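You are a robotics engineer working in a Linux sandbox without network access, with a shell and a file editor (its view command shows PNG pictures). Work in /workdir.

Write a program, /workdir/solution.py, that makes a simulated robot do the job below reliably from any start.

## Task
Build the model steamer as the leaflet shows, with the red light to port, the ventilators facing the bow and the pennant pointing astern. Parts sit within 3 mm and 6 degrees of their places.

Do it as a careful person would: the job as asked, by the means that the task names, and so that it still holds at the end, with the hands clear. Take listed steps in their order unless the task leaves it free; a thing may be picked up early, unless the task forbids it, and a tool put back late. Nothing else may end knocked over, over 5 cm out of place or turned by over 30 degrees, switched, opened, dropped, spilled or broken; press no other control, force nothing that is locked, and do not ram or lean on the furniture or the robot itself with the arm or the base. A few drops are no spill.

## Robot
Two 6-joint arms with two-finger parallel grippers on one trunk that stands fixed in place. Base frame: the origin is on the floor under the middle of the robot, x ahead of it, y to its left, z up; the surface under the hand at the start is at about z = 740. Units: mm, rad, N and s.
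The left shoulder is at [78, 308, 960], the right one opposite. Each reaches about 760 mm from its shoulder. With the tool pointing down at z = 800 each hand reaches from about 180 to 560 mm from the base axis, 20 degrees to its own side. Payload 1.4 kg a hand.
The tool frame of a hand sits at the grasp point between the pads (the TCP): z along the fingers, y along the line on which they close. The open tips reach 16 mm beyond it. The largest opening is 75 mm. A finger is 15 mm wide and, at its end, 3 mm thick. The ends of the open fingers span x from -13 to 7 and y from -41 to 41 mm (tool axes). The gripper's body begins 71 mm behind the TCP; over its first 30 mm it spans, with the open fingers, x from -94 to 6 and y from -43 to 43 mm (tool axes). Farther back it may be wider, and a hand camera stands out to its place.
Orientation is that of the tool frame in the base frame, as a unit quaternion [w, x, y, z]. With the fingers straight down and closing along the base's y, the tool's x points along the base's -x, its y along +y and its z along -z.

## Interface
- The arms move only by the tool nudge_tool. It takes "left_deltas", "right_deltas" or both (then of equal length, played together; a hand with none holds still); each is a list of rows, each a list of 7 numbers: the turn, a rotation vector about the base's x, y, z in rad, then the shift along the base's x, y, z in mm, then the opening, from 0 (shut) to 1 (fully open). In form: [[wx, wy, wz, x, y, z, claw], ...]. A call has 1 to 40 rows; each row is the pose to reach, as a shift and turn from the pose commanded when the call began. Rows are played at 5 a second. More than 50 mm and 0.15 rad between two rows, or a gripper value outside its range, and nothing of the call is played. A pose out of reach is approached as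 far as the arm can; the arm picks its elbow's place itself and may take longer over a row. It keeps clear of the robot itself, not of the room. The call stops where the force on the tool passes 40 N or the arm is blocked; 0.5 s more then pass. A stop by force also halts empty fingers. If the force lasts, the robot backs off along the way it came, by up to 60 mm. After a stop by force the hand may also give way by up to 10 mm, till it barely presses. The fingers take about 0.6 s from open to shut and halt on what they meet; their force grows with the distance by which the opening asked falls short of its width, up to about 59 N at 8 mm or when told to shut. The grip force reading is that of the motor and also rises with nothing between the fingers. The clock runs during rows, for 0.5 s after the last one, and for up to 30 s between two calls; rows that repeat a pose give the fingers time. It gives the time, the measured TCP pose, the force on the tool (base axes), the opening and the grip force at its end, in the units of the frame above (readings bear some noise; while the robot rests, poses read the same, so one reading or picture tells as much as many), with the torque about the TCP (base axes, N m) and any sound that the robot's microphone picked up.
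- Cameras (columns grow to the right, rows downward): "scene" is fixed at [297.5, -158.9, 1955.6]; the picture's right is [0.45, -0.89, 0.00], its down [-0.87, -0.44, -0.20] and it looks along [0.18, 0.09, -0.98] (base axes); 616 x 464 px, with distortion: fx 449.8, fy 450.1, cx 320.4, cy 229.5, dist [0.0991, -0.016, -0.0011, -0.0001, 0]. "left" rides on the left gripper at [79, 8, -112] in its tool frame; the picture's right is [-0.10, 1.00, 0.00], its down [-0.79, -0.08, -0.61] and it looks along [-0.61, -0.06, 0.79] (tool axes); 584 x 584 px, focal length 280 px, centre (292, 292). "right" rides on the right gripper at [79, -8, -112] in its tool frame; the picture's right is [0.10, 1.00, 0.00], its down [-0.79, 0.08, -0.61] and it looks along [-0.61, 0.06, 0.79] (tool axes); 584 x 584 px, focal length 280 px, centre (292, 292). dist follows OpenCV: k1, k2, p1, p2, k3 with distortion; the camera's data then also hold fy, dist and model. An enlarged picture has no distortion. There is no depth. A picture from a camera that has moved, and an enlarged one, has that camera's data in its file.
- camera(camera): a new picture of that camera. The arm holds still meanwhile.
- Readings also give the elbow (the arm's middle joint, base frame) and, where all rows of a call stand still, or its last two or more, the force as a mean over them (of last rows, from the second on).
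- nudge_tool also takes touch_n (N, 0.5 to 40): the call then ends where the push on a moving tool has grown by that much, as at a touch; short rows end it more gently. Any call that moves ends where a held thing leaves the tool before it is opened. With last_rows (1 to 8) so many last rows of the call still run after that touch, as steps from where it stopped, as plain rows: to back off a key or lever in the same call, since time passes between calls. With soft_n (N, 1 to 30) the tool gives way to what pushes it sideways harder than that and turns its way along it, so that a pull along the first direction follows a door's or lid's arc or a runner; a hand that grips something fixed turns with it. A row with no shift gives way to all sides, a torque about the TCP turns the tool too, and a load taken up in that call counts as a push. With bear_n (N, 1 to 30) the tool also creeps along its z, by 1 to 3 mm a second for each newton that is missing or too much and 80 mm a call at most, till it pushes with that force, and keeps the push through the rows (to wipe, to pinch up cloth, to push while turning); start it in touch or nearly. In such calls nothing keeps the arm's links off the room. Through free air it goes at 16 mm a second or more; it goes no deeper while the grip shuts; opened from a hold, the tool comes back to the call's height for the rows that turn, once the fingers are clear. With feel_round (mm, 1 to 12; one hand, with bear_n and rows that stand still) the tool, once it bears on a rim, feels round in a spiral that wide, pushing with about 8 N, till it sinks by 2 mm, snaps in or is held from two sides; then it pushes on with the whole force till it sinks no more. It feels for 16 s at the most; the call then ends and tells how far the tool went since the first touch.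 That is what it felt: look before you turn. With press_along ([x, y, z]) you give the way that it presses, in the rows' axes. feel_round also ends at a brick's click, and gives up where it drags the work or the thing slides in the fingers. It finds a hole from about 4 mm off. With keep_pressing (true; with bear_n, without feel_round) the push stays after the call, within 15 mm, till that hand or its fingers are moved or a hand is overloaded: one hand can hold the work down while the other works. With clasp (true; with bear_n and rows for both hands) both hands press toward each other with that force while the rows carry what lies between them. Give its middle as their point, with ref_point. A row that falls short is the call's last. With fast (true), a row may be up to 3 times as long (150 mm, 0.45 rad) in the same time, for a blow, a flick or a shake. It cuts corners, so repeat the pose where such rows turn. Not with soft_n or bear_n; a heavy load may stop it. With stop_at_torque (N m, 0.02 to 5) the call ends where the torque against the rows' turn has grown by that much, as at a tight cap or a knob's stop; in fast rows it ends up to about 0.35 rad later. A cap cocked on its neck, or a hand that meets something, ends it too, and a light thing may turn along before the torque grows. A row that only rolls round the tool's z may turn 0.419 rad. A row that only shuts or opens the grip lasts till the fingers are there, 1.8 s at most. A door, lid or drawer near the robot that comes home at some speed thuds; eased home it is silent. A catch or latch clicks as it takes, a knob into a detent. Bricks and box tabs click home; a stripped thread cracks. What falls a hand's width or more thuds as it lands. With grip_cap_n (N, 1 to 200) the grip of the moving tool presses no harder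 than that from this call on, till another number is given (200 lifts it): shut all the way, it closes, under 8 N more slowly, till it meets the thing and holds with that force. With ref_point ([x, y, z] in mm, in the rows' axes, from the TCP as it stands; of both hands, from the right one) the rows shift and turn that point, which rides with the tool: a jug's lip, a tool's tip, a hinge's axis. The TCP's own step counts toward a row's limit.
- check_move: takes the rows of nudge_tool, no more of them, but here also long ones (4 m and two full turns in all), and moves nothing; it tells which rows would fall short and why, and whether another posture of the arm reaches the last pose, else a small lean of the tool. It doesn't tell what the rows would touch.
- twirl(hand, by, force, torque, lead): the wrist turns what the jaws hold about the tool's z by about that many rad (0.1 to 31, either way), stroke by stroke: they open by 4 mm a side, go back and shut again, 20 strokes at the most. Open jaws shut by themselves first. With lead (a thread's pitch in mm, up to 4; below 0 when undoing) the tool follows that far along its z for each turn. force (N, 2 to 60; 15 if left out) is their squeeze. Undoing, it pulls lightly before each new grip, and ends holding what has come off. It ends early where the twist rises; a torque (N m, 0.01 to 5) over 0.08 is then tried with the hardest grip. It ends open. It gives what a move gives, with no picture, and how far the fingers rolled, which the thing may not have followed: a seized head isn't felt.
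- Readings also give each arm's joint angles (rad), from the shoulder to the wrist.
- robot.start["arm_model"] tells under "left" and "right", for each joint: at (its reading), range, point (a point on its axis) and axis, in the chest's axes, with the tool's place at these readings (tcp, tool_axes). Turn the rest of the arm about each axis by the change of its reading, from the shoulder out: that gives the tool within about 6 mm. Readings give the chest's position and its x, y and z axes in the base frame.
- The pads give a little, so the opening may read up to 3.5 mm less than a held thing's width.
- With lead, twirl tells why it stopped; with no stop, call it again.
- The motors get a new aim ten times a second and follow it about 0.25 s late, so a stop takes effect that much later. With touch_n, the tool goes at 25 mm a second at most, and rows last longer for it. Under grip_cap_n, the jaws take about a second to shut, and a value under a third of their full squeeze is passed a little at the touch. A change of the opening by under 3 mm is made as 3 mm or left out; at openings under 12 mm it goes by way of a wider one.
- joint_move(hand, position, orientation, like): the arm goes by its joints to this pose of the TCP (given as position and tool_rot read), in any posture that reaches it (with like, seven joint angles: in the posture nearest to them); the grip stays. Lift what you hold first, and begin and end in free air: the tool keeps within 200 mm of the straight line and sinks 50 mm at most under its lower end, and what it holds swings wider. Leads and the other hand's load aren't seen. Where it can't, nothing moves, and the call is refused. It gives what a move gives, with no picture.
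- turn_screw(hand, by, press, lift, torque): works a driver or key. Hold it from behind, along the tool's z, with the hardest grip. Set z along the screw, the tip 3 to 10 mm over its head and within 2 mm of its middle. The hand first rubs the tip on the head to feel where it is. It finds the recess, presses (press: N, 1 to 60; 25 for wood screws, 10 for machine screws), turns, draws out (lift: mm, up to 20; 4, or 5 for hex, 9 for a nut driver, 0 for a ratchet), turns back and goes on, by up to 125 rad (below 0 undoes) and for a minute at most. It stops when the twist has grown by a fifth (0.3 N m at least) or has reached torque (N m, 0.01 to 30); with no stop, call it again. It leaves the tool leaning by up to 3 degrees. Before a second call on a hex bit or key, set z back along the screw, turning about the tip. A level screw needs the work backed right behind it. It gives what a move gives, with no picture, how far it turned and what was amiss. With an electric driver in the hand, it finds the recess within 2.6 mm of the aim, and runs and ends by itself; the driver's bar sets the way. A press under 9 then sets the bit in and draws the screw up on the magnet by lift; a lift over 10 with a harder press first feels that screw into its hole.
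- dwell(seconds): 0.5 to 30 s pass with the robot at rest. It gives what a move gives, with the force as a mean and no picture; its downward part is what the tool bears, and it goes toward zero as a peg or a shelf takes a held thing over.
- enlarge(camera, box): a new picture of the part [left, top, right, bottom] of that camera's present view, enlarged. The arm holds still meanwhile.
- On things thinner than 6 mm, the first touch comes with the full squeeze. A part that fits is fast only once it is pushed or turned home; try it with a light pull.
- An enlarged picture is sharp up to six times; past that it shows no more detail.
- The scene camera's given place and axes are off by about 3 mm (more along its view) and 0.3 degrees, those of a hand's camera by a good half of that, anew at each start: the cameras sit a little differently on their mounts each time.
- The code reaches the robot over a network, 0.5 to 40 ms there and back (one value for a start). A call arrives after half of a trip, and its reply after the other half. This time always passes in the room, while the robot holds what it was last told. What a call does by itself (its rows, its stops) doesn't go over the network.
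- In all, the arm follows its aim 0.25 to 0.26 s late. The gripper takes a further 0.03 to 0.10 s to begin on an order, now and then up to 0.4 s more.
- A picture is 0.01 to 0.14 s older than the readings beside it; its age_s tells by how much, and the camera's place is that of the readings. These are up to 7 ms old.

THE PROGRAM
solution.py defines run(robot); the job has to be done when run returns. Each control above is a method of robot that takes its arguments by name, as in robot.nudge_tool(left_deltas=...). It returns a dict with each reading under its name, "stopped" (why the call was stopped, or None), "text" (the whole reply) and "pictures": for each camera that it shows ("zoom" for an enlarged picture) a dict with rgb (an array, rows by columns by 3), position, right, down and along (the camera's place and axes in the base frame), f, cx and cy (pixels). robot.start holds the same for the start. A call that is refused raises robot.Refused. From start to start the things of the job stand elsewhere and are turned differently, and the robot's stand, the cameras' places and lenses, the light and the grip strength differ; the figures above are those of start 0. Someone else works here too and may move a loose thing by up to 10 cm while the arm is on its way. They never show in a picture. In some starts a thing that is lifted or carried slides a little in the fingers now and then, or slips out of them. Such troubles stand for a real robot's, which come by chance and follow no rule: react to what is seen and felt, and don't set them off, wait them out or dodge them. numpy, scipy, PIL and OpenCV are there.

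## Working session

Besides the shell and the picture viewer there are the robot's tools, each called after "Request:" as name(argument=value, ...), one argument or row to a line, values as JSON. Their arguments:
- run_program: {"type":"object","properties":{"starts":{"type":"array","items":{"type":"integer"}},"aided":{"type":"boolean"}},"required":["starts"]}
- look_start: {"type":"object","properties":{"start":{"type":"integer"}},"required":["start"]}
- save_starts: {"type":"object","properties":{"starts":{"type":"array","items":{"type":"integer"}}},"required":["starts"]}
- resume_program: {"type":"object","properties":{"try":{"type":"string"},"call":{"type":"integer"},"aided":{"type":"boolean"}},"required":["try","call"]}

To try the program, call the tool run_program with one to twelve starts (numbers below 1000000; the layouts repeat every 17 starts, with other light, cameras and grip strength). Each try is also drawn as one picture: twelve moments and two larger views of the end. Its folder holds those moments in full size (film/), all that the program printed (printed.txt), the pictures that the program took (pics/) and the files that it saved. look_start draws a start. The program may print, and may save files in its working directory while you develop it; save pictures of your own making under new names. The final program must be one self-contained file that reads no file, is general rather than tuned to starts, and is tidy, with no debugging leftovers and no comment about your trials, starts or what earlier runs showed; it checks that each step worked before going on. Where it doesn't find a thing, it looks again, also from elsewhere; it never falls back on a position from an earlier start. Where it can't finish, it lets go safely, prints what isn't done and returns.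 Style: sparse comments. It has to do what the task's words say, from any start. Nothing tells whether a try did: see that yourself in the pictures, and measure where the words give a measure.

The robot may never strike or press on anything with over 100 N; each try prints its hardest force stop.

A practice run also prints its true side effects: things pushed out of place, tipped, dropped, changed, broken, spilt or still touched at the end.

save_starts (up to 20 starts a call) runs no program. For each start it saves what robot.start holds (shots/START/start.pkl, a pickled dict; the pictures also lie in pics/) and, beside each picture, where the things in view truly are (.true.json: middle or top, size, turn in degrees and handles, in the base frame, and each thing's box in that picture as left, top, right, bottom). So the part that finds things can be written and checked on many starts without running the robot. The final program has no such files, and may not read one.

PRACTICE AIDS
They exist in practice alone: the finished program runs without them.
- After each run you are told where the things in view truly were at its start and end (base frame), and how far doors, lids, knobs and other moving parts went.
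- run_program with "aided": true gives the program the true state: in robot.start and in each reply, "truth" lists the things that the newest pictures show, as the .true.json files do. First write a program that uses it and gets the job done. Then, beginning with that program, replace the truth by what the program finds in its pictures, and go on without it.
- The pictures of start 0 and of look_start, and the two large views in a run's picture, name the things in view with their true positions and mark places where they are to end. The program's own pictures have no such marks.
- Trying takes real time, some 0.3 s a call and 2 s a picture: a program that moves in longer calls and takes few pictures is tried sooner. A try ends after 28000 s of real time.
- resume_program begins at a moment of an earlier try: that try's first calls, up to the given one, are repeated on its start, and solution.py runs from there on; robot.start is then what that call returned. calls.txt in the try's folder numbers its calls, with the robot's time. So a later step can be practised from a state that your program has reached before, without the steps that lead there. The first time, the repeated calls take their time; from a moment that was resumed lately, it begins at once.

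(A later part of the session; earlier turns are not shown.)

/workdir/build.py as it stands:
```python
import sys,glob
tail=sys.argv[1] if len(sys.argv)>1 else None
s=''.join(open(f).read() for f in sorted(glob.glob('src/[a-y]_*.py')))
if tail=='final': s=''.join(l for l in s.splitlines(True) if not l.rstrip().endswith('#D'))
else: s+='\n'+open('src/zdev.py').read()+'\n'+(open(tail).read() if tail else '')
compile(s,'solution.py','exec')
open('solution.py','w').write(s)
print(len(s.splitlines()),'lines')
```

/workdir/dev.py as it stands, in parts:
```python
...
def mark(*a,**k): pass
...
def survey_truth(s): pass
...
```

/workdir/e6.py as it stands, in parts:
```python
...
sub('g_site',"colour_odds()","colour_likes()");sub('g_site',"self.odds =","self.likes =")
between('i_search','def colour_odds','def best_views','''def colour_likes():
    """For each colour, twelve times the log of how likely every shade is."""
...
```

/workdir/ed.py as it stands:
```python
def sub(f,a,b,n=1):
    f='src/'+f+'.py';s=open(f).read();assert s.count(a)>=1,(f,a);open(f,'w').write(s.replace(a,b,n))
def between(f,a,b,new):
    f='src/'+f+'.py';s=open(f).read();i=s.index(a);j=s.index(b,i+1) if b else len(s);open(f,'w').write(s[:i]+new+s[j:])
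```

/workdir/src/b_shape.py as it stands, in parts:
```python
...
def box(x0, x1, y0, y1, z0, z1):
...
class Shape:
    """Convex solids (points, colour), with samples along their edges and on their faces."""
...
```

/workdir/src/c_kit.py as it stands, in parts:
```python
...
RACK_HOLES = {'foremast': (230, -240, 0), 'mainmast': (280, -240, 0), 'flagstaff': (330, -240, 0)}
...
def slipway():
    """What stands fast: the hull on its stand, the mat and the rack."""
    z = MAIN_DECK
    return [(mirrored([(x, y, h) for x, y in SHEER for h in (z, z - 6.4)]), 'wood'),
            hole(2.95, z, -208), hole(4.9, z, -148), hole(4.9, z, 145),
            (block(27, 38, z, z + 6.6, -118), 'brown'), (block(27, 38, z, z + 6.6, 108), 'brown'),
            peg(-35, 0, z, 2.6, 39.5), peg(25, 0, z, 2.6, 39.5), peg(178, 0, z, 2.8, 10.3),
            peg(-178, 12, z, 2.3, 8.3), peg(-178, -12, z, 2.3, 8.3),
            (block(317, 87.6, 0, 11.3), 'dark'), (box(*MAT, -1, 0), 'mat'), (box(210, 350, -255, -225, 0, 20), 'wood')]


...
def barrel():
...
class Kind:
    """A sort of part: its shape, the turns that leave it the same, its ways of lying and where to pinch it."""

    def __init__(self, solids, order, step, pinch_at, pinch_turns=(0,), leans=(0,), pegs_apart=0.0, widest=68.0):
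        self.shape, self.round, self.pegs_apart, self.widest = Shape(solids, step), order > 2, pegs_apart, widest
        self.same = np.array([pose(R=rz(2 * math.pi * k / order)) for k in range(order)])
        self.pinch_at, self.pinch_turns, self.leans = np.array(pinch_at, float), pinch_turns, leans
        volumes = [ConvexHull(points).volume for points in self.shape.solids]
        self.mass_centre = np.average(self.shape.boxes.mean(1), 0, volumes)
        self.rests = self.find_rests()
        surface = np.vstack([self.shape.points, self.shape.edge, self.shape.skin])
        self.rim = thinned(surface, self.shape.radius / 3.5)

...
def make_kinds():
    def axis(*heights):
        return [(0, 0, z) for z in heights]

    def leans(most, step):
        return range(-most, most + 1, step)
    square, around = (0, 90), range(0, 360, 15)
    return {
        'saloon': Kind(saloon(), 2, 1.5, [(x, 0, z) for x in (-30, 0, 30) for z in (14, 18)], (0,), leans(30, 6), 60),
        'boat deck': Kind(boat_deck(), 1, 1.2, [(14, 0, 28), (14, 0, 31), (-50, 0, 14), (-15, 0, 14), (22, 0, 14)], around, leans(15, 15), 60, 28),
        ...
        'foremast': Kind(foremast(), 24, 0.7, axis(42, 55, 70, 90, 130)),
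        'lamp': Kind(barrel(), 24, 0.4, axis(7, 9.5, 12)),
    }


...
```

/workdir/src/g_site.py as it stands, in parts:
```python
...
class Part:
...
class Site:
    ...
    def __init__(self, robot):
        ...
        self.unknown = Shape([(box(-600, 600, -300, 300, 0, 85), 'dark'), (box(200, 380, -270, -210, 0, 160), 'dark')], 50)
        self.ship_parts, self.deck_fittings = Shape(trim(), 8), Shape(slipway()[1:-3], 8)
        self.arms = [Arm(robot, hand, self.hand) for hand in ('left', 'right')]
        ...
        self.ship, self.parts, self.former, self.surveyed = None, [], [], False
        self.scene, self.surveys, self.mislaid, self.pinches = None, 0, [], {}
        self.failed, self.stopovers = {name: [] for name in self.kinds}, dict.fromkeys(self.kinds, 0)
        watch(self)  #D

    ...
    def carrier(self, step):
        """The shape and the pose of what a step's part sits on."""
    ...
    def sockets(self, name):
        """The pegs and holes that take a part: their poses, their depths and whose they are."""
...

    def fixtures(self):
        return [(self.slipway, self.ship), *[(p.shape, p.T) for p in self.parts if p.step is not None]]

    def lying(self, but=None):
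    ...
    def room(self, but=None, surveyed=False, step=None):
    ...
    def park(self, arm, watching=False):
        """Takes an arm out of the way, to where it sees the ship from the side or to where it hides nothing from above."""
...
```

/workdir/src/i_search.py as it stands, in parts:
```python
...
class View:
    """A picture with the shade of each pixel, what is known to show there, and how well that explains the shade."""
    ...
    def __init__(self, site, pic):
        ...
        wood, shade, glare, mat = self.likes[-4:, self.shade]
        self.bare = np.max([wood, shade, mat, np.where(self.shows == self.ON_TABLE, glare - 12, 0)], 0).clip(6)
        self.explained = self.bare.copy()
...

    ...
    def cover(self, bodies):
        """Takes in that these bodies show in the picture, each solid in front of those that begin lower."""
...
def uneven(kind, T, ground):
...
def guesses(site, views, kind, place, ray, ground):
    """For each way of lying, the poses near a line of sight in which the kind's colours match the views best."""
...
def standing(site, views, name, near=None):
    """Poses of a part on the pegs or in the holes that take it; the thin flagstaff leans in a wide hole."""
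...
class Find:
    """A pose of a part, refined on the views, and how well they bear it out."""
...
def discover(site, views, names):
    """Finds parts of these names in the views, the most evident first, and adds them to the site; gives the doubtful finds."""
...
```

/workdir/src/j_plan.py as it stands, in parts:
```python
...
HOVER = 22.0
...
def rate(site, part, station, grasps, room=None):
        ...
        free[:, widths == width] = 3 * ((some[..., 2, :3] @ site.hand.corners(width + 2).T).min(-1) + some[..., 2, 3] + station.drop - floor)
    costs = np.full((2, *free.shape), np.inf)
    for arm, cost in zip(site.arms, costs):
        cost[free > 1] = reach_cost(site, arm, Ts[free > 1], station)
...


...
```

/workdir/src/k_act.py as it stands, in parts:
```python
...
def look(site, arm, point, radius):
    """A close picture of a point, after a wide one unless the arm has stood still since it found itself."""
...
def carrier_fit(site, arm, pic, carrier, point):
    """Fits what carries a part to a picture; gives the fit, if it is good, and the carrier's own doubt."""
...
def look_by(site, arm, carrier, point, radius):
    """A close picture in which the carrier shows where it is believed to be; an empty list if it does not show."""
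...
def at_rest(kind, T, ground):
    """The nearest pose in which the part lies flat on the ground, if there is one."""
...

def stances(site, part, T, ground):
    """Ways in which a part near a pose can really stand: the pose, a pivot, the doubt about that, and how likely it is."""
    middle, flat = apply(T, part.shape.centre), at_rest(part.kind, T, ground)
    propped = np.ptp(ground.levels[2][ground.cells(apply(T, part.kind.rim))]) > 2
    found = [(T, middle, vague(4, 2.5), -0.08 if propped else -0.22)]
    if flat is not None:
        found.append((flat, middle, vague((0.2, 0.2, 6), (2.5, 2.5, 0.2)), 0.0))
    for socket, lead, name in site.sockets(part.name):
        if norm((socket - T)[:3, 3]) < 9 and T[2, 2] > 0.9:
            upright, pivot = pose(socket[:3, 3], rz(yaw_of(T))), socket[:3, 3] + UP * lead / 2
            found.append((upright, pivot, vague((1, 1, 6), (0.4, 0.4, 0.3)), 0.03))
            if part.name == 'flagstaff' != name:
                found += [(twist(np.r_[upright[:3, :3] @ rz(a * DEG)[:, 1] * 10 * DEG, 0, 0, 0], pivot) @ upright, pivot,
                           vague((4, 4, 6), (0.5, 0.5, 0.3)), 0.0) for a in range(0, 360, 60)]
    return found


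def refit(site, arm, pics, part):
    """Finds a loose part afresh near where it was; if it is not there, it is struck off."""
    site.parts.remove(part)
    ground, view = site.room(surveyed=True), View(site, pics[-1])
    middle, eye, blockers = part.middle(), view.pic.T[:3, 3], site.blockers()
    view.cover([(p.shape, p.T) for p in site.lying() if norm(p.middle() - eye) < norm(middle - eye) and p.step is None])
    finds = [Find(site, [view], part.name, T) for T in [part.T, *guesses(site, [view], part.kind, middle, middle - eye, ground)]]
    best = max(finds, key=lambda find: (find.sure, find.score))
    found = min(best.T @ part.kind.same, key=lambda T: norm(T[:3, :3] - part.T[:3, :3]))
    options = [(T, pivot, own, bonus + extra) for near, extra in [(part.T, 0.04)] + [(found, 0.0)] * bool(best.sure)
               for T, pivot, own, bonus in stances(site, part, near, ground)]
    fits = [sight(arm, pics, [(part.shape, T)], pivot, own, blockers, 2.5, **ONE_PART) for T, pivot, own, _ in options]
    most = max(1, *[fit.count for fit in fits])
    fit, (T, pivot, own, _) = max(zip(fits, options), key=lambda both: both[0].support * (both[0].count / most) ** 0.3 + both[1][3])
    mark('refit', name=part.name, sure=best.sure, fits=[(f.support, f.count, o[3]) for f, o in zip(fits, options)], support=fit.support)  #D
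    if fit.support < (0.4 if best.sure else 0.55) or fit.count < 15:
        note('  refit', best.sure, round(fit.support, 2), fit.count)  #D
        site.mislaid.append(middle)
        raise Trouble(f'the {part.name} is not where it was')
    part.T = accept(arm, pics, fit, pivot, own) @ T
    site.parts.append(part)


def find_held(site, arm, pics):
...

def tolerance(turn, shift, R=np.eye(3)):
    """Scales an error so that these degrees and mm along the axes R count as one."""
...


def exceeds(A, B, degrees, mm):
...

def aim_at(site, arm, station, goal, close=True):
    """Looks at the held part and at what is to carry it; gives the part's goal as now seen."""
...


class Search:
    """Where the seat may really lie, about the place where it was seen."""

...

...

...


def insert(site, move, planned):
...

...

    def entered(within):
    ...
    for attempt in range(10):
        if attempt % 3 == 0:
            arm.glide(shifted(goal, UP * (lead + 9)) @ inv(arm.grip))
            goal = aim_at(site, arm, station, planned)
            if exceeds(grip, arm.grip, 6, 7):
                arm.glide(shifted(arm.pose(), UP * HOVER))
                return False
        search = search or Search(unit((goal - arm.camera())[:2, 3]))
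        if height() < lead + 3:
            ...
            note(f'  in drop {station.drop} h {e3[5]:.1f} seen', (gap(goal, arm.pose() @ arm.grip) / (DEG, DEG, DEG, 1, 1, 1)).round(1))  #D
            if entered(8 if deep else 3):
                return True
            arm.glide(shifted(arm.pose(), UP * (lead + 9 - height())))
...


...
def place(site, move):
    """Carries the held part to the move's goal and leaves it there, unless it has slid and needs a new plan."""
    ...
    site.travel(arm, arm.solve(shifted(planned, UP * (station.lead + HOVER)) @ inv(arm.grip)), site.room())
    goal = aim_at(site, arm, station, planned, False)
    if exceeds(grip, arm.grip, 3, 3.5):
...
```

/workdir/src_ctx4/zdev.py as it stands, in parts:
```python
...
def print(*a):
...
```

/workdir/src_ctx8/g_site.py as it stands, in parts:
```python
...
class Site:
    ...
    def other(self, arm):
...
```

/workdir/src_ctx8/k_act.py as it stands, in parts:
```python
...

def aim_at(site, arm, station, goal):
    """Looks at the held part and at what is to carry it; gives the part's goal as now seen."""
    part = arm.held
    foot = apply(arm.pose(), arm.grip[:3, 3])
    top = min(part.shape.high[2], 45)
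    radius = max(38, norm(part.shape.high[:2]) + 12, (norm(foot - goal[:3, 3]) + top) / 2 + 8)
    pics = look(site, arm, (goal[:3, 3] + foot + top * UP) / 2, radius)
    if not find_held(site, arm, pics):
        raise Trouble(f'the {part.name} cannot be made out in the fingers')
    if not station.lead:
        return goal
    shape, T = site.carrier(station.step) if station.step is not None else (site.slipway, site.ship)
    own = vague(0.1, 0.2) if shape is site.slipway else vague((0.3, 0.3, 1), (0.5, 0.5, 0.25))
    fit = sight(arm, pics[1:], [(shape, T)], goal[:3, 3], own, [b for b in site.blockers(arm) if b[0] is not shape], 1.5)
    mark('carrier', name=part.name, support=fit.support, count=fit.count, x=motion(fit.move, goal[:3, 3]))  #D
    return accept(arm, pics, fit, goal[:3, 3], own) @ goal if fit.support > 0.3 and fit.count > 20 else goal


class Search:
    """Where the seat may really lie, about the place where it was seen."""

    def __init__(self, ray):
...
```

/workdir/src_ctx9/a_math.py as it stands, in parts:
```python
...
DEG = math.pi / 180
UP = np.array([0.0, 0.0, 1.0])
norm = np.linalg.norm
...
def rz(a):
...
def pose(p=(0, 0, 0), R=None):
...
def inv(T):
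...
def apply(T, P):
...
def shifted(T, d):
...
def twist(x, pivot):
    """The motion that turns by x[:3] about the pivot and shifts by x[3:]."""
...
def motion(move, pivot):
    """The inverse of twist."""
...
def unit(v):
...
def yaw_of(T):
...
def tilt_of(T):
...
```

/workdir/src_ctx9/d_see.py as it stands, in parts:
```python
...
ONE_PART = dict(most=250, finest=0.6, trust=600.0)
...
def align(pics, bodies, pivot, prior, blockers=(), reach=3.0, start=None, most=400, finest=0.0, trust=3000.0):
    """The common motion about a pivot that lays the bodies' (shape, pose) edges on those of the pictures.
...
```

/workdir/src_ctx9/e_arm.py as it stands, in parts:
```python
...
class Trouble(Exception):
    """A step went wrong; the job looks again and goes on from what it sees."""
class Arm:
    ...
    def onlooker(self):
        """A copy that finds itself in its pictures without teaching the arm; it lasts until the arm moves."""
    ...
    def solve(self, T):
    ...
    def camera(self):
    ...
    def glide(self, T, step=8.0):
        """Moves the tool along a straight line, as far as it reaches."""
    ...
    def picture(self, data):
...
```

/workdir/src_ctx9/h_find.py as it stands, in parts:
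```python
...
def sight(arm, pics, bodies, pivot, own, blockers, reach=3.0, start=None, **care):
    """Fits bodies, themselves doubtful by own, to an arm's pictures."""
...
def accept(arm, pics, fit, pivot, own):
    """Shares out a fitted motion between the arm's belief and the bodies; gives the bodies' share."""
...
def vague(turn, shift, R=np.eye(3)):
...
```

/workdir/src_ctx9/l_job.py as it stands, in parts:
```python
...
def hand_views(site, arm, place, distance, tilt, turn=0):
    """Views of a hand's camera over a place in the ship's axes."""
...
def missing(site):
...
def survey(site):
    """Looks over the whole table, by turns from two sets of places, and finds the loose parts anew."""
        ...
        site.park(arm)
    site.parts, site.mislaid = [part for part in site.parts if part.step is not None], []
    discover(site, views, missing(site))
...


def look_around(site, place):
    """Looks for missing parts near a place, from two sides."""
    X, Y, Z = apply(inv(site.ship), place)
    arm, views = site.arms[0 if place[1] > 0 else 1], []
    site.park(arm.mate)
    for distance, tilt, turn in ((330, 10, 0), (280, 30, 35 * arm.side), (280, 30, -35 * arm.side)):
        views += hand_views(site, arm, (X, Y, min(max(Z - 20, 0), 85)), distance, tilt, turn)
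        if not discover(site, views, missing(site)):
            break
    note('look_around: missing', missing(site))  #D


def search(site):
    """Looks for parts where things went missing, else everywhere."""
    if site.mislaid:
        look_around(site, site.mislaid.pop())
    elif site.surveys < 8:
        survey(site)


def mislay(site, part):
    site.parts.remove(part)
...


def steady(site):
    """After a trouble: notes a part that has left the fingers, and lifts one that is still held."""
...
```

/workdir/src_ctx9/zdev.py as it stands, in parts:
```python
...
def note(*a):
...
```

View /workdir/v/m.png

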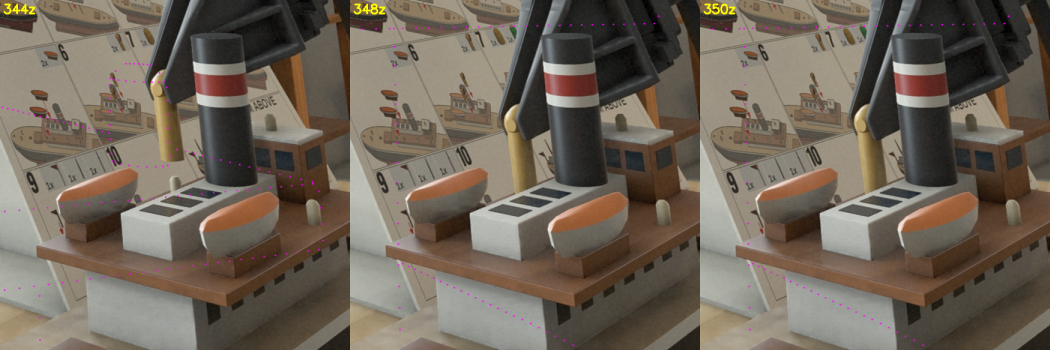

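View /workdir/v/a.png

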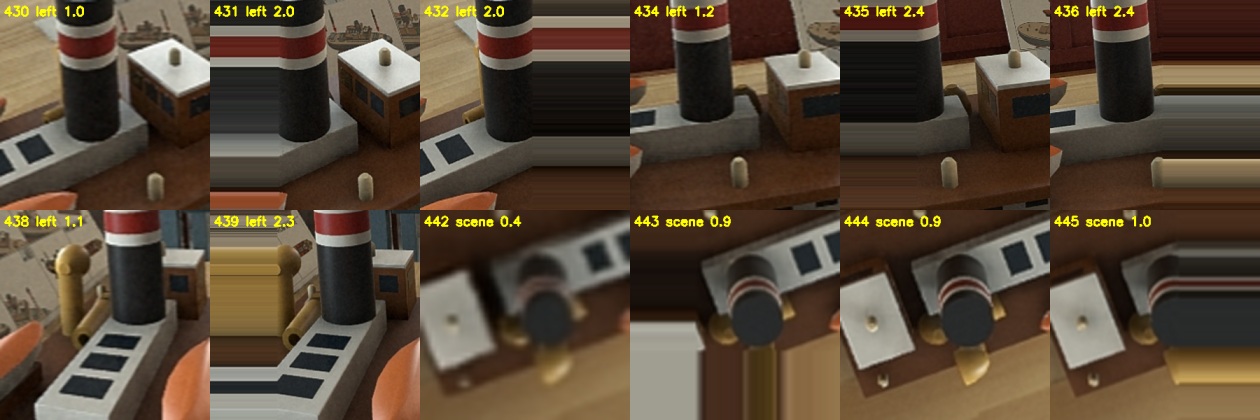

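```bash
cd /workdir && export OMP_NUM_THREADS=1 OPENBLAS_NUM_THREADS=1 && cat > e7.py <<'E'
from ed import *
sub('i_search',"np.where(self.shows == self.ON_TABLE, glare - 12, 0)","np.where(np.isin(self.shows, (self.ON_TABLE, self.ON_DECK)), glare - 12, 0)")
sub('g_site',"Shape(slipway()[1:-3], 8)","Shape(slipway()[1:-3] + slipway()[-1:], 8)")
sub('c_kit',"(box(210, 350, -255, -225, 0, 20), 'wood')","(box(210, 350, -255, -225, 0, 20), 'yellow')")
sub('c_kit',"pegs_apart=0.0, widest=68.0):","pegs_apart=0.0, widest=68.0, either_end=False):")
sub('c_kit',"        self.pinch_at,","        if either_end:\n            self.same = np.vstack([self.same, self.same @ twist(np.r_[math.pi, 0, 0, 0, 0, 0], self.shape.centre)])\n        self.pinch_at,")
sub('c_kit',"Kind(barrel(), 24, 0.4, axis(7, 9.5, 12))","Kind(barrel(), 24, 0.4, axis(6, 8, 10, 12), either_end=True)")
sub('j_plan',"    costs = np.full((2, *free.shape), np.inf)\n","    free[(part.kind.same[:, 2, 2] < 0) & (station.step is not None)] = 0\n    costs = np.full((2, *free.shape), np.inf)\n")
between('k_act','def stances','def tolerance','''def stances(site, part, T, ground):
    """Ways in which a part near a pose can really stand: the pose, a pivot, the doubt about that, and how likely it is."""
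    middle, flat = apply(T, part.shape.centre), at_rest(part.kind, T, ground)
    found = [(T, middle, vague(4, 2.5), -0.08 if uneven(part.kind, T, ground) else -0.22)]
    if flat is not None:
        found.append((flat, middle, vague((0.2, 0.2, 6), (2.5, 2.5, 0.2)), 0.0))
    for socket, lead, owner in site.sockets(part.name):
        if norm((socket - T)[:3, 3]) < 12 and T[2, 2] > 0.9:
            pivot = socket[:3, 3] + UP * lead / 2
            found.append((pose(socket[:3, 3], rz(yaw_of(T))), pivot, vague((1, 1, 6), (0.4, 0.4, 0.3)), 0.03))
            if part.name == 'flagstaff' != owner:
                found.append((pose(pivot, T[:3, :3]) @ pose(-UP * lead / 2), pivot, vague((4, 4, 6), (1, 1, 0.4)), 0.0))
    return found


def refit(site, arm, pics, part):
    """Finds a loose part afresh near where it was; if it is not there, it is struck off."""
    site.parts.remove(part)
    ground, view = site.room(surveyed=True), View(site, pics[-1])
    middle, eye, blockers = part.middle(), view.pic.T[:3, 3], site.blockers()
    view.cover([(p.shape, p.T) for p in site.lying()])
    starts = [part.T, *standing(site, [view], part.name, part.T[:3, 3]), *guesses(site, [view], part.kind, middle, middle - eye, ground)]
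    best = max([Find(site, [view], part.name, T) for T in starts], key=lambda find: (find.sure, find.score))
    found = min(best.T @ part.kind.same, key=lambda T: norm(T[:3, :3] - part.T[:3, :3]))
    options = [(T, pivot, own, bonus + extra) for near, extra in [(part.T, 0.04)] + [(found, 0.0)] * bool(best.sure)
               for T, pivot, own, bonus in stances(site, part, near, ground)]
    fits = [sight(arm, pics, [(part.shape, T)], pivot, own, blockers, 2.5, **ONE_PART) for T, pivot, own, _ in options]
    most = max(1, *[fit.count for fit in fits])
    fit, (T, pivot, own, _) = max(zip(fits, options), key=lambda both: both[0].support * (both[0].count / most) ** 0.3 + both[1][3])
    mark('refit', name=part.name, sure=best.sure, fits=[(f.support, f.count, o[3]) for f, o in zip(fits, options)], support=fit.support)  #D
    if fit.support < (0.4 if best.sure else 0.55) or fit.count < 15:
        note('  refit', best.sure, round(fit.support, 2), fit.count)  #D
        site.mislaid.append(middle)
        raise Trouble(f'the {part.name} is not where it was')
    part.T = accept(arm, pics, fit, pivot, own) @ T
    site.parts.append(part)


def held_fits(site, arm, pics):
    """Fits of the held part to its own hand's pictures, the likeliest first; each says how unlikely its slide is."""
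    part, hand = arm.held, arm.pose()
    T, R, pivot = hand @ arm.grip, hand[:3, :3], apply(hand, (0, 0, 8))
    axes, blockers = np.kron(np.eye(2), R), site.blockers([part])
    down, pitch, roll = np.r_[0, 0, 0, unit(R[:, 1] * R[2, 1] - UP)], np.r_[R[:, 1], 0, 0, 0] * DEG, np.r_[R[:, 2], 0, 0, 0] * DEG
    spin = np.r_[T[:3, 2], np.cross(T[:3, 2], pivot - T[:3, 3])] * DEG * (not part.kind.round and not part.kind.pegs_apart)
    firm = axes @ arm.grip_doubt @ axes.T + vague(0.5, 0.25) + np.outer(spin, spin)
    slid = firm + vague((2, 5, 2), (1.5, 0.3, 1.5), R) + 9 * np.outer(down, down) + 100 * np.outer(spin, spin)
    astray = firm + vague((15, 25, 15), (7, 1, 7), R)
    turn = min(6, 3 / norm(apply(T, part.shape.points) - pivot, axis=1).max() / DEG)

    def fitted(doubt, odds, start, reach=2.0):
        fit = align(pics, [(part.shape, T)], pivot, np.linalg.inv(doubt), blockers, reach, start, **ONE_PART)
        x = motion(fit.move, pivot)
        fit.cost, fit.doubt = odds + x @ np.linalg.solve(doubt, x) / 2, axes.T @ np.linalg.solve(np.eye(6) + doubt @ fit.info, doubt) @ axes
        fit.odds = odds  #D
        return fit
    starts = [*[k * down for k in (-3, 0, 3, 7)], *[k * turn * pitch for k in (-2, -1, 1, 2)], *[k * spin for k in (-24, -10, 10, 24) if spin.any()]]
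    fits = [fitted(firm, 0, None), *[fitted(slid, 3, start) for start in starts]]
    most = max(fit.count for fit in fits)
    if max(fit.support for fit in fits) < 0.55 and fits[0].count > 50:
        starts = [a * pitch + k * down for a in (-45, -30, -18, -9, 0, 9, 18, 30, 45) for k in (-6, 0, 6, 12)]
        starts += [a * pitch + b * roll for a in (-15, 0, 15) for b in (-35, -18, 18, 35)]
        fits += [fitted(astray, 6, start, 3.0) for start in starts]
    for fit in fits:
        fit.score = 30 * fit.support * min(1, fit.count / max(most, 60)) ** 0.5 * min(1, fits[0].count / 100) - fit.cost
    return sorted(fits, key=lambda fit: -fit.score), fits[0]


def fit_from_aside(site, arm, T, pics):
    """Corrects a held part's distance from its own camera by the other hand's picture."""
    hand = arm.pose()
    pivot = apply(hand, (0, 0, 8))
    away, pitch = np.r_[0, 0, 0, unit(pivot - arm.camera()[:3, 3])], np.r_[hand[:3, 1], 0, 0, 0] * DEG
    prior = np.linalg.inv(vague(0.5, 0.4) + 2.0 ** 2 * np.outer(away, away) + 1.5 ** 2 * np.outer(pitch, pitch))
    fits = [align(pics, [(arm.held.shape, T)], pivot, prior, site.blockers([arm.held]), 1.8, k * away, **ONE_PART) for k in (0, -2.5, 2.5, -5, 5)]
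    for fit in fits:
        fit.score = 30 * fit.support - motion(fit.move, pivot) @ prior @ motion(fit.move, pivot) / 2
    return max(fits, key=lambda fit: fit.score)


def find_held(site, arm, pics, aside=()):
    """Measures how the held part sits in the fingers; it is taken to have slid only where the pictures clearly say so."""
    T = arm.pose() @ arm.grip
    fits, firm = held_fits(site, arm, pics)
    fit, side = fits[0], None
    if aside:
        some = [firm] if fit is firm and fit.support > 0.55 else [firm, *[other for other in fits[:5] if other is not firm]]
        sides = [fit_from_aside(site, arm, other.move @ T, aside) for other in some]
        weight = min(1, sides[0].count / 80)
        fit, side = max(zip(some, sides), key=lambda both: both[0].score + weight * both[1].score * min(1, both[1].count / max(sides[0].count, 1)))
        mark('aside', name=arm.held.name, support=side.support, count=side.count, x=motion(side.move, T[:3, 3]), overruled=fit is not fits[0])  #D
    confirmed = side is not None and side.support > 0.45 and side.count > 15
    x = motion(fit.move, apply(arm.pose(), (0, 0, 8))); R = arm.pose()[:3, :3]  #D
    mark('held', name=arm.held.name, support=fit.support, count=fit.count, x=np.r_[R.T @ x[:3] / DEG, R.T @ x[3:]], odds=fit.odds, first=firm.support)  #D
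    if fit.support < 0.33 and fit.count > 30 and not confirmed:
        note('  held?', round(fit.support, 2), fit.count)  #D
        return False
    arm.held.T = (side.move if confirmed else np.eye(4)) @ fit.move @ T
    arm.grip, arm.grip_doubt = inv(arm.pose()) @ arm.held.T, fit.doubt
    return True


''')
between('k_act','def aim_at','class Search','''def aim_at(site, arm, station, goal):
    """Looks at the held part and at what is to carry it; gives the part's goal as now seen."""
    part = arm.held
    foot = apply(arm.pose(), arm.grip[:3, 3])
    top = min(part.shape.high[2], 80 if part.name in RACK_HOLES else 45)
    radius = max(38, norm(part.shape.high[:2]) + 12, (norm(foot - goal[:3, 3]) + top) / 2 + 8)
    middle = (goal[:3, 3] + foot + top * UP) / 2
    pics = look(site, arm, middle, radius)
    if not station.lead:
        find_held(site, arm, pics)
        return goal
    shape, T = site.carrier(station.step) if station.step is not None else (site.slipway, site.ship)
    entry = goal[:3, 3] + UP * station.lead
    fit, own = carrier_fit(site, arm, pics[-1], (shape, T), entry)
    move = accept(arm, pics, fit, entry, own) if fit else np.eye(4)
    if not find_held(site, arm, pics, look_by(site, arm.mate.onlooker(), (shape, move @ T), middle, min(radius, 60))):
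        raise Trouble(f'the {part.name} cannot be made out in the fingers')
    return pose(goal[:3, 3] + apply(move, entry) - entry, move[:3, :3] @ goal[:3, :3])


''')
sub('k_act',"aim_at(site, arm, station, planned, False)","aim_at(site, arm, station, planned)")
sub('k_act','''        if attempt % 3 == 0:
            arm.glide(shifted(goal, UP * (lead + 9)) @ inv(arm.grip))
            goal = aim_at(site, arm, station, planned)
            if exceeds(grip, arm.grip, 6, 7):
                arm.glide(shifted(arm.pose(), UP * HOVER))
                return False
''','''        if attempt % 3 == 0 or exceeds(grip, arm.grip, 4, 5):
            arm.glide(shifted(goal, UP * (lead + 9)) @ inv(arm.grip))
            goal = aim_at(site, arm, station, planned)
        if exceeds(grip, arm.grip, 7, 9):
            arm.glide(shifted(arm.pose(), UP * HOVER))
            return False
''')
sub('k_act',"            if entered(8 if deep else 3):\n","            if entered(11) if deep else entered(3) and tilt_of(arm.pose() @ arm.grip) < 12 * DEG:\n")
between('l_job','    site.parts, site.mislaid = [part for','def look_around','''    site.former, site.mislaid = [part for part in site.parts if part.step is None], []
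    site.parts = [part for part in site.parts if part.step is not None]
    doubtful = discover(site, views, missing(site))
    for part in site.former + [Part(find.name, site.kinds[find.name], find.T) for find in doubtful if site.surveys > 1]:
        taken = [p.middle() for p in site.parts] + site.struck.get(part.name, []) * (part not in site.former)
        if part.name in missing(site) and all(norm(part.middle() - place) > 15 for place in taken):
            site.parts.append(part)
            note('  kept', part.name, part in site.former, part.middle())  #D
    site.surveyed, site.former = True, []
    note('survey: missing', missing(site)); survey_truth(site)  #D


''')
sub('l_job',"def look_around(site, place):\n    \"\"\"Looks for missing parts near a place, from two sides.\"\"\"","def look_around(site, name, place):\n    \"\"\"Looks for a missing part near a place, from several sides.\"\"\"")
between('l_job',"    X, Y, Z = apply(inv(site.ship), place)\n    arm, views","def steady",'''    X, Y, Z = apply(inv(site.ship), place)
    arm, views, count = site.arms[0 if place[1] > 0 else 1], [], missing(site).count(name)
    for arm, distance, tilt, turn in ((arm, 330, 10, 0), (arm, 280, 30, 35), (arm, 280, 30, -35), (arm.mate, 380, 30, 0)):
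        if missing(site).count(name) >= max(count, 1):
            site.park(arm.mate)
            views += hand_views(site, arm, (X, Y, min(max(Z - 20, 0), 85)), distance, tilt, turn * arm.side)
            discover(site, views, [name])
    note('look_around: missing', missing(site))  #D


def search(site):
    """Looks for parts where they went missing, else everywhere."""
    if site.mislaid:
        look_around(site, *site.mislaid.pop())
    elif site.surveys < 8:
        survey(site)


''')
sub('l_job',"mislay(site, part)","site.strike_off(part)",9)
sub('k_act',"        site.mislaid.append(middle)\n","        site.strike_off(part)\n")
sub('g_site',"    def fixtures(self):",'''    def strike_off(self, part):
        """Gives up a part's place; it has to be looked for."""
        self.parts = [p for p in self.parts if p is not part]
        self.mislaid.append((part.name, part.middle()))
        self.struck.setdefault(part.name, []).append(part.middle())

    def fixtures(self):''')
sub('g_site',"self.scene, self.surveys, self.mislaid, self.pinches = None, 0, [], {}","self.scene, self.surveys, self.mislaid, self.struck, self.pinches = None, 0, [], {}, {}")
E
python3 e7.py && python3 build.py && python3 lint.py; python3 - <<'E'
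import pickle,glob
for d in sorted(glob.glob('runs/018_*')):
    log=pickle.load(open(d+'/log.pkl','rb'))
    O=[e for e in log if e.get('tag')=='orient']
    print(d[9:],len(O),'bad',[(e['at'],round(e['support'],2),e['count'],round(e['surprise'])) for e in O if not e['good'] and e['count']>40][:14])
E
```

```text
2534 lines
start17 154 bad [(368, 0.47, 2046, 45), (371, 0.45, 1885, 51), (382, 0.47, 1785, 32), (387, 0.5, 2040, 48), (391, 0.47, 1998, 47), (396, 0.51, 3591, 45), (400, 0.22, 631, 6)]
start18 259 bad []
start21 100 bad []
start25 154 bad []
start27 203 bad []
start33 202 bad []
```

```bash
cd /workdir && export OMP_NUM_THREADS=1 OPENBLAS_NUM_THREADS=1 && python3 nf.py 018_start17 9 9 | head -40; python3 - <<'E'
import pickle
log=pickle.load(open('runs/018_start17/log.pkl','rb'))
for e in log:
    if e.get('tag')=='orient' and 335<e['at']<420: print(e['at'],round(e['support'],2),e['count'],round(e['surprise']),end=' | ')
E
python3 t56.py 018_start17 0.75 358w 364w 368w 368z 387w 387z
```

```text
STEP 9 n 355 pick green light r w13 t37>36 ln0 e89/82 fr12/8 c3
 lost? 0.65 48 0.65
 T-B lying green light [0.4 6 -0.4] dyaw 0 tilt 0/0 at [404 -35 -1]
STEP 9 n 365 hold green light r w12 t36>36 ln0 e81/81 fr8/8 c3
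 lost? 0.47 45 0.49
 orient 0.47 2046 45 False
 lost? 0.45 51 0.48
 orient 0.45 1885 51 False
 T-B hover green light [5.5 0.2 2.9] dyaw 0 tilt 2/1 at [72 -40 144]
 peck 0 n2 lead 8 land [-0.3 0.2] rot [0.5 0.6 -1.3] h 14 -> [1 0.2 6 ]
 T-B hover green light [4.5 1.2 2.9] dyaw 0 tilt 2/1 at [71 -38 143]
 peck 1 n0 lead 8 land [0.9 0.2] rot [0.4 0.4 -1.4] h 13 -> [3.6 0.5 6.1]
 T-B hover green light [4.4 0.2 3.1] dyaw 0 tilt 2/1 at [72 -41 146]
 peck 2 n1 lead 8 land [-1.5 -1 ] rot [0.6 0.3 -2 ] h 16 -> [1.9 -0.4 5.4]
 lost? 0.47 32 0.49
 orient 0.47 1785 32 False
 in drop 3 h 5.4 seen [0.1 3.4 -2.5 -0.9 -0.5 5.4]
 lost? 0.5 48 0.53
 orient 0.5 2040 48 False
 seated green light sup 0.29 n 115 v1 [0.2 -0.8 -1.4 -1.2 -0.4 0.9]
 NOT home
 T-B placed green light [54 -55 -120.8] dyaw 0 tilt 90/0 at [121 -96 6]
STEP 9 n 388 pick green light r w13 t36>36 ln0 e81/81 fr8/8 c5
 lost? 0.47 47 0.51
 orient 0.47 1998 47 False
 refit False 0.18 252
TROUBLE 391 the green light is not where it was
 lost? 0.51 45 0.52
 orient 0.51 3591 45 False
look_around: missing []
STEP 9 n 397 pick green light r w19 t12>4 ln1 e84/86 fr8/9 c27 ->[-68 -231 6]t90
 lost? 0.22 6 0.52
 orient 0.22 631 6 False
 T-B lying green light [1.8 3.5 -0.5] dyaw 0 tilt 90/90 at [121 -96 6]
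 changed [0.46 1.43 0.37 -1.45 -6.93 -0.23]
STEP 9 n 400 pick green light r w19 t0>0 ln-0 e82/88 fr11/11 c25 ->[-68 -231 6]t90
 lost? 0.18 13 0.57
STEP 9 n 409 hold green light r w19 t1>1 ln-0 e91/91 fr14/14 c0 ->[-68 -231 6]t90
STEP 9 n 417 pick green light l w13 t12>78 ln1 e94/83 fr8/12 c13
STEP 9 n 427 hold green light l w12 t78>78 ln1 e83/83 fr12/12 c6
340 0.58 1681 1 | 343 0.55 1881 1 | 349 0.56 1808 6 | 354 0.38 2036 9 | 358 0.65 615 2 | 368 0.47 2046 45 | 371 0.45 1885 51 | 382 0.47 1785 32 | 387 0.5 2040 48 | 391 0.47 1998 47 | 396 0.51 3591 45 | 400 0.22 631 6 | 403 0.57 645 8 | 412 0.94 222 2 | 
```

View /workdir/v/m.png

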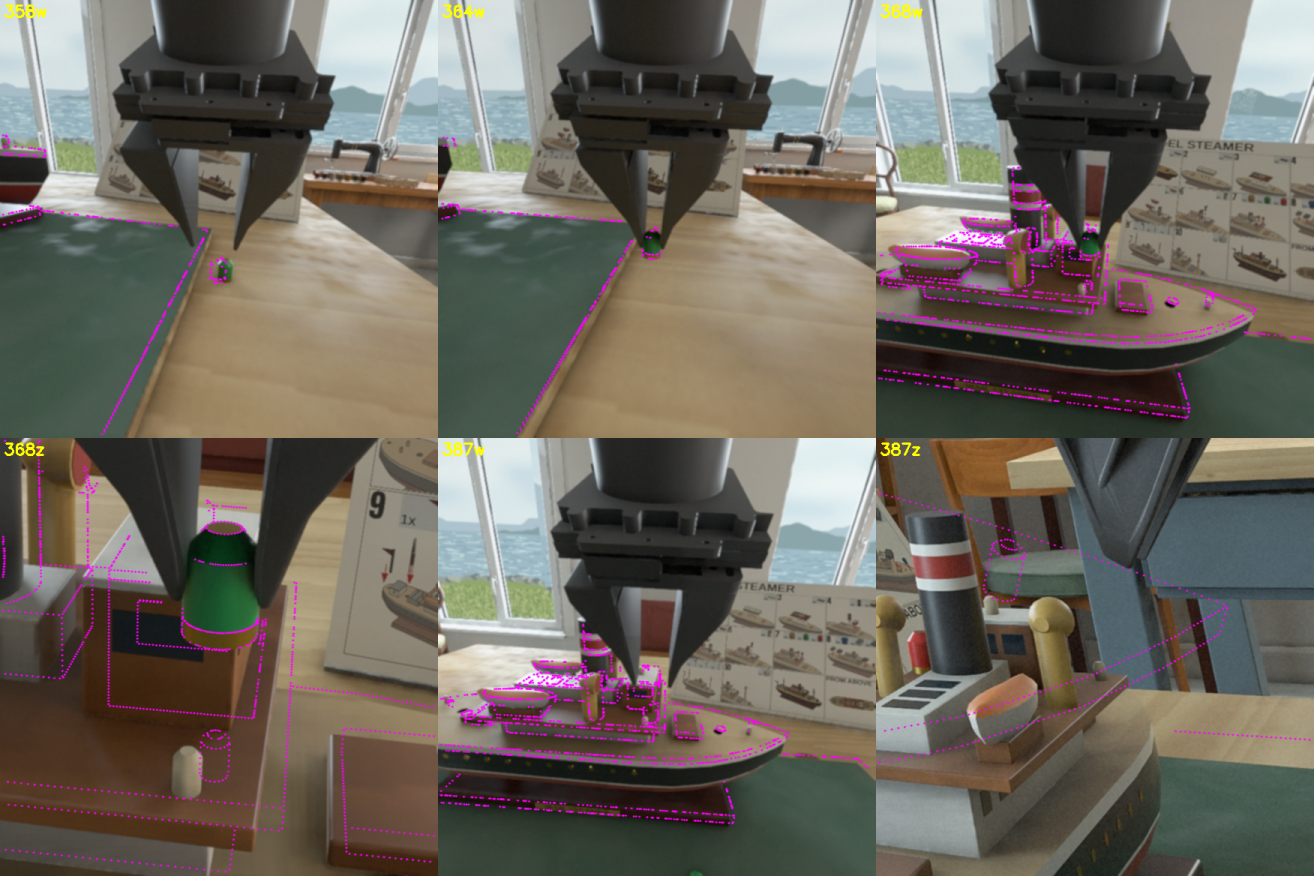

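```bash
cd /workdir && export OMP_NUM_THREADS=1 OPENBLAS_NUM_THREADS=1 && python3 - <<'E'
import pickle,glob,collections,numpy as np
D=collections.defaultdict(list);S=[]
for d in sorted(glob.glob('runs/018_*')):
    log=pickle.load(open(d+'/log.pkl','rb'))
    for e in log:
        if e.get('tag')=='peck': D[e['name']].append(round(float(e['lead']-e['e1'][5]),1))
        if e.get('tag')=='orient': S.append((e['support'],e['count'],e['surprise']))
for k,v in D.items(): print(k,sorted(v))
S=np.array(S);print('surprise>25',[tuple(np.round(s,2).tolist()) for s in S if s[2]>25]);print('low support',np.sort(S[S[:,1]>1000,0])[:25].round(2))
E
grep -h "lost?" runs/018_*/notes.txt | tr -d '\n'; grep -h "in drop" runs/018_*/notes.txt | awk '{print $3,$5}' | sort -k1,1n -k2,2n | awk '{a[$1]=a[$1]" "$2} END{for(k in a) print k":"a[k]}'
```

```text
saloon [3.9, 5.5, 10.7, 11.2, 11.7, 14.0]
boat deck [7.8, 9.1, 10.3, 10.8, 10.9, 11.4]
wheelhouse [8.1, 8.4, 8.8, 9.1, 9.4, 9.6]
funnel [9.1, 11.2, 14.1, 14.4, 15.3]
lifeboat [0.6, 5.2, 5.5, 5.9, 6.2, 6.6, 6.6, 6.6, 6.7, 7.0, 7.3]
ventilator [0.5, 8.6, 9.0, 9.0, 9.2, 9.2, 9.2, 9.3, 9.4, 9.4, 9.5, 9.6, 12.0, 12.0]
red light [1.5, 7.3, 7.6, 7.7, 8.3]
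green light [-1.9, -1.8, -1.7, -1.5, -1.2, -0.9, 1.9, 2.0, 2.6, 6.5, 7.6, 7.9, 8.2]
binnacle [7.9, 8.0, 8.1, 8.4]
capstan [8.4, 9.3, 9.9, 10.0]
hatch cover [-1.2, 5.3, 5.4, 5.6, 5.7, 5.7, 5.9, 6.0, 6.3]
stern cabin [-3.6, -1.2, 5.9, 7.5, 7.9, 8.1]
foremast [-0.2, 0.2, 0.2, 0.3, 10.5, 10.5, 10.7, 11.0, 11.6, 12.5]
mainmast [0.6, 10.3, 10.7, 15.1, 17.0]
flagstaff [-13.3, 8.0, 8.5, 8.5, 9.6, 10.2, 10.6]
surprise>25 [(0.47, 2046.0, 45.43), (0.45, 1885.0, 51.35), (0.47, 1785.0, 32.08), (0.5, 2040.0, 48.01), (0.47, 1998.0, 46.83), (0.51, 3591.0, 45.37)]
low support [0.38 0.39 0.41 0.45 0.46 0.47 0.47 0.47 0.49 0.49 0.49 0.5  0.5  0.5
 0.51 0.51 0.51 0.51 0.52 0.52 0.52 0.52 0.52 0.52 0.52]
  lost? 0.59 44 0.66  lost? 0.15 3 0.61  lost? 0.32 6 0.56  lost? 0.38 9 0.52  lost? 0.65 48 0.65  lost? 0.47 45 0.49  lost? 0.45 51 0.48  lost? 0.47 32 0.49  lost? 0.5 48 0.53  lost? 0.47 47 0.51  lost? 0.51 45 0.52  lost? 0.22 6 0.52  lost? 0.18 13 0.57  lost? 0.51 1 0.52  lost? 0.5 3 0.5  lost? 0.52 2 0.51  lost? 0.52 2 0.53  lost? 0.51 2 0.51  lost? 0.41 9 0.51  lost? 0.52 4 0.54  lost? 0.51 7 0.67  lost? 0.5 5 0.5  lost? 0.39 15 0.39  lost? 0.52 2 0.57  lost? 0.48 7 0.59  lost? 0.46 17 0.52  lost? 0.49 22 0.54  lost? 0.49 6 0.5  lost? 0.51 5 0.52  lost? 0.44 7 0.57  lost? 0.63 60 0.64  lost? 0.49 4 0.49  lost? 0.3 2 0.79  lost? 0.43 55 0.795: 0.4 0.6 0.6 0.8 1.0 1.2
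8: 1.6 4.9 9.3
1.5999999999999996: 1.3
0.0: -6.0 -2.1 -2.0 -2.0 -2.0 -1.9 -1.1 -0.9 -0.7 -0.5 -0.5 -0.4 -0.3 -0.3 -0.2 -0.1 0.0 0.0 0.1 0.2 0.3 0.3 0.3 0.4 0.4 0.4 0.4 0.4 0.4 0.4 0.5 0.5 0.6 0.6 0.6 0.6 0.7 0.7 0.7 0.7 0.8 0.8 0.8 0.9 0.9 0.9 1.0 1.0 1.0 1.0 1.1 1.2 1.2 1.4 1.4 1.6 1.9 1.9 1.9 2.1 2.4 2.4 2.6 3.0 7.9 28.2 35.4
8.0: 5.5 9.4
2: -0.3 -0.0 0.8 1.5 1.8
3: 0.1 0.1 0.3 0.4 0.7 1.5 5.4
```

```bash
cd /workdir && export OMP_NUM_THREADS=1 OPENBLAS_NUM_THREADS=1 && for r in 18 27 33; do echo "== $r"; python3 nf.py 018_start$r -1 16 | cut -c1-118 | grep -v "lost?\|fingers [lr]" | head -48; done
```

```text
== 18
ship [579.28 -35.66 750 ] -90.0 0.71
survey: missing []
 T-B survey hatch cover [-0.1 0.2 0.2] dyaw -0 tilt 0/179 at [52 -112 8]
ok 0:1/1 1:1/1 2:2/1 3:1/1 4:1/1 5:1/1 6:2/1 7:1/1 8:1/1 9:1/1 10:1/1 11:1/1 12:1/2 13:4/1 14:1/1 15:1/1 16:1/1
== 27
ship [583.45 17.62 750 ] -90.0 0.53
survey: missing []
ok 0:1/1 1:1/1 2:1/1 3:1/1 4:1/1 5:1/1 6:1/2 7:1/1 8:1/1
STEP 9 n 316 pick green light r w13 t35>36 ln0 e67/68 fr13/8 c3
STEP 9 n 326 hold green light r w13 t41>41 ln0 e77/77 fr8/8 c5
 T-B hover green light [-1 3.1 -0.9] dyaw 0 tilt 4/4 at [65 -38 143]
 peck 0 n2 lead 8 land [-0.2 -0.5] rot [0.3 -1.1 -0.5] h 17 -> [0.3 -0.7 8.9]
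 T-B hover green light [-1.2 3 -1.3] dyaw 0 tilt 4/4 at [64 -37 140]
 peck 1 n1 lead 8 land [1.1 0.5] rot [0.3 -1.1 -0.3] h 15 -> [1.7 0.8 9.7]
 T-B hover green light [-0.4 3.2 -0.8] dyaw 0 tilt 4/4 at [65 -39 142]
 peck 2 n1 lead 8 land [-1.4 0.1] rot [0.6 -0.9 -0.3] h 16 -> [-1.2 0.1 9.9]
 T-B hover green light [-0.3 2.8 -1 ] dyaw 0 tilt 3/3 at [66 -37 142]
 peck 3 n1 lead 8 land [0.1 -0.6] rot [0.1 0.5 -1.1] h 16 -> [1.9 0 9.5]
 T-B hover green light [-0.9 2.8 -1.8] dyaw 0 tilt 3/2 at [64 -37 140]
 peck 4 n3 lead 8 land [0.2 0.8] rot [-0.2 0.7 0.3] h 15 -> [2.1 1.9 9.2]
 T-B hover green light [-0.8 2.6 -1 ] dyaw 0 tilt 3/3 at [66 -36 141]
 peck 5 n7 lead 8 land [1.5 -1 ] rot [0.3 0.1 -2 ] h 15 -> [2.6 -0.9 9.8]
 peck 6 n3 lead 8 land [-1.3 -1 ] rot [-0.1 0.1 -1 ] h 15 -> [-2.4 -1.7 1.5]
 in drop 3 h 1.5 seen [-0.6 1.5 -0.5 -1.9 -0.8 0.8]
 seated green light sup 0.63 n 332 v2 [0.1 -0.3 -0.9 -0.2 -0.7 0.3]
ok 10:1/1 11:1/1 12:1/1
STEP 13 n 468 pick hatch cover r w46 t54>54 ln-6 e116/55 fr12/18 c9
 refit False 0.15 513
TROUBLE 471 the hatch cover is not where it was
look_around: missing []
STEP 13 n 477 pick hatch cover r w34 t35>36 ln0 e109/67 fr16/2 c10
STEP 13 n 487 hold hatch cover r w34 t36>36 ln3 e70/70 fr4/4 c7
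 peck 0 n2 lead 6.6 land [0.4 0.1] rot [-0.6 -0.1 0.4] h 13 -> [-0.4 -0.5 0.6]
 in drop 0.0 h 0.6 seen [-1.2 0.7 0.5 -0.3 -0.1 1 ]
 seated hatch cover sup 0.74 n 338 v2 [-0.1 0.4 0.1 -0.2 -0.5 0.1]
ok 14:1/1
STEP 15 n 538 pick foremast r w7 t42>42 ln0 e118/73 fr20/20 c2
STEP 15 n 549 hold foremast r w7 t42>42 ln0 e73/73 fr20/20 c1
 peck 0 n1 lead 20 land [0.5 0.1] rot [0.5 -0.1 -0.9] h 29 -> [2.5 1 19.7]
 peck 1 n2 lead 20 land [-0.2 0.4] rot [0.2 -0 0.2] h 27 -> [-1.1 0.2 9.5]
 in drop 0.0 h -1.1 seen [0.5 -4 -0.3 8.3 0.6 -1 ]
 T-B hover foremast [0.4 -2.6 1.1] dyaw 0 tilt 1/3 at [145 -6 172]
 peck 2 n8 lead 20 land [-1.4 -0.1] rot [0.5 -3 -0.9] h 30 -> [4 3.2 19.8]
 peck 3 n3 lead 20 land [0.9 -0 ] rot [-0.6 1.5 -0.2] h 29 -> [-0 -0.6 7.5]
 in drop 0.0 h -2.0 seen [0.5 -4 0.1 9 0.7 -1.8]
 T-B hover foremast [-0.2 -3.1 0.6] dyaw 0 tilt 1/3 at [146 -5 169]
 peck 4 n5 lead 20 land [0.3 -1.5] rot [0.5 -2.8 -0.5] h 27 -> [5.8 1.1 19.8]
 T-B hover foremast [0.4 -2.8 -0.4] dyaw 0 tilt 2/3 at [145 -4 167]
 peck 5 n6 lead 20 land [1.2 1.1] rot [1.2 -2.9 -1.2] h 26 -> [7.9 2.9 20.2]
 peck 6 n8 lead 20 land [-2.1 -0.9] rot [-0.1 2.1 -2 ] h 30 -> [0.5 -0.2 9 ]
 in drop 0.0 h -2.1 seen [0.3 1 0.1 -0.9 0.2 -2 ]
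 seated foremast sup 0.54 n 352 v2 [-0.4 -0 -0 -0.1 -1 -0.3]
ok 16:1/2
== 33
ship [528.79 -130.34 750 ] -90.1 0.65
survey: missing []
ok 0:1/1 1:1/1 2:2/1 3:2/1 4:1/2 5:1/1
STEP 6 n 254 pick ventilator r w15 t12>12 ln0 e79/120 fr12/20 c10 ->[180 -150 0]t0
STEP 6 n 263 hold ventilator r w15 t12>12 ln-0 e121/121 fr20/20 c0 ->[180 -150 0]t0
STEP 6 n 270 pick ventilator r w18 t36>36 ln0 e97/66 fr20/8 c5
TROUBLE 288 the fingers did not get round the ventilator
STEP 6 n 288 pick ventilator r w18 t36>36 ln0 e97/66 fr20/8 c8
TROUBLE 305 the fingers did not get round the ventilator
STEP 6 n 305 pick ventilator r w19 t48>48 ln0 e104/79 fr20/3 c11
STEP 6 n 315 hold ventilator r w18 t48>48 ln3 e75/75 fr4/4 c8
 peck 0 n1 lead 10 land [0 -0] rot [-0.1 -0.1 -0.7] h 18 -> [-1.4 -0.8 0.8]
 in drop 5 h 0.8 seen [0.1 0.7 -1.8 0 -0.3 0.7]
 seated ventilator sup 0.80 n 333 v2 [0.4 0.2 -1.7 0.1 -0.4 0.2]
ok 7:1/1 8:1/2 9:1/1 10:2/1 11:1/1 12:1/1 13:1/1
STEP 14 n 549 pick stern cabin l w28 t30>30 ln0 e110/66 fr20/20 c1
 refit False 0.02 426
TROUBLE 552 the stern cabin is not where it was
look_around: missing []
STEP 14 n 558 pick stern cabin r w28 t48>48 ln0 e67/71 fr20/20 c4
STEP 14 n 571 hold stern cabin r w28 t48>48 ln0 e71/71 fr20/20 c1
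 peck 0 n3 lead 8.3 land [0.7 0.5] rot [-0.3 -0.5 0.5] h 18 -> [3.4 2.2 9.5]
 peck 1 n2 lead 8.3 land [0 0.2] rot [0.2 -0.1 -0.8] h 19 -> [2.1 1.4 11.9]
 peck 2 n2 lead 8.3 land [-0.4 -0.7] rot [-0.9 0.6 -0.3] h 15 -> [-0.2 -0.2 2.4]
 in drop 0.0 h 2.4 seen [-1.5 1.3 -0.5 0 -0.1 1.8]
 seated stern cabin sup 0.72 n 525 v2 [-0.1 0.2 -0.3 0.3 -0.2 -0.2]
STEP 15 n 598 pick foremast r w10 t24>24 ln0 e105/73 fr12/20 c0
STEP 15 n 607 hold foremast r w10 t24>24 ln0 e73/73 fr12/12 c0
 peck 0 n5 lead 20 land [-0.1 -0.3] rot [-0.1 1 -4.1] h 28 -> [0.2 0.2 8.4]
 in drop 0.0 h -1.9 seen [-0.1 -0.2 0.4 -0.3 0.5 -2 ]
 seated foremast sup 0.39 n 261 v2 [-0.3 0 1.4 -0.6 -0.2 0.1]
 NOT home
STEP 15 n 629 pick foremast r w10 t24>24 ln0 e73/73 fr12/20 c0
 seated foremast sup 0.48 n 257 v2 [-0.2 -0 -1.3 -0.2 -0.2 -1.1]
ok 16:1/1
```

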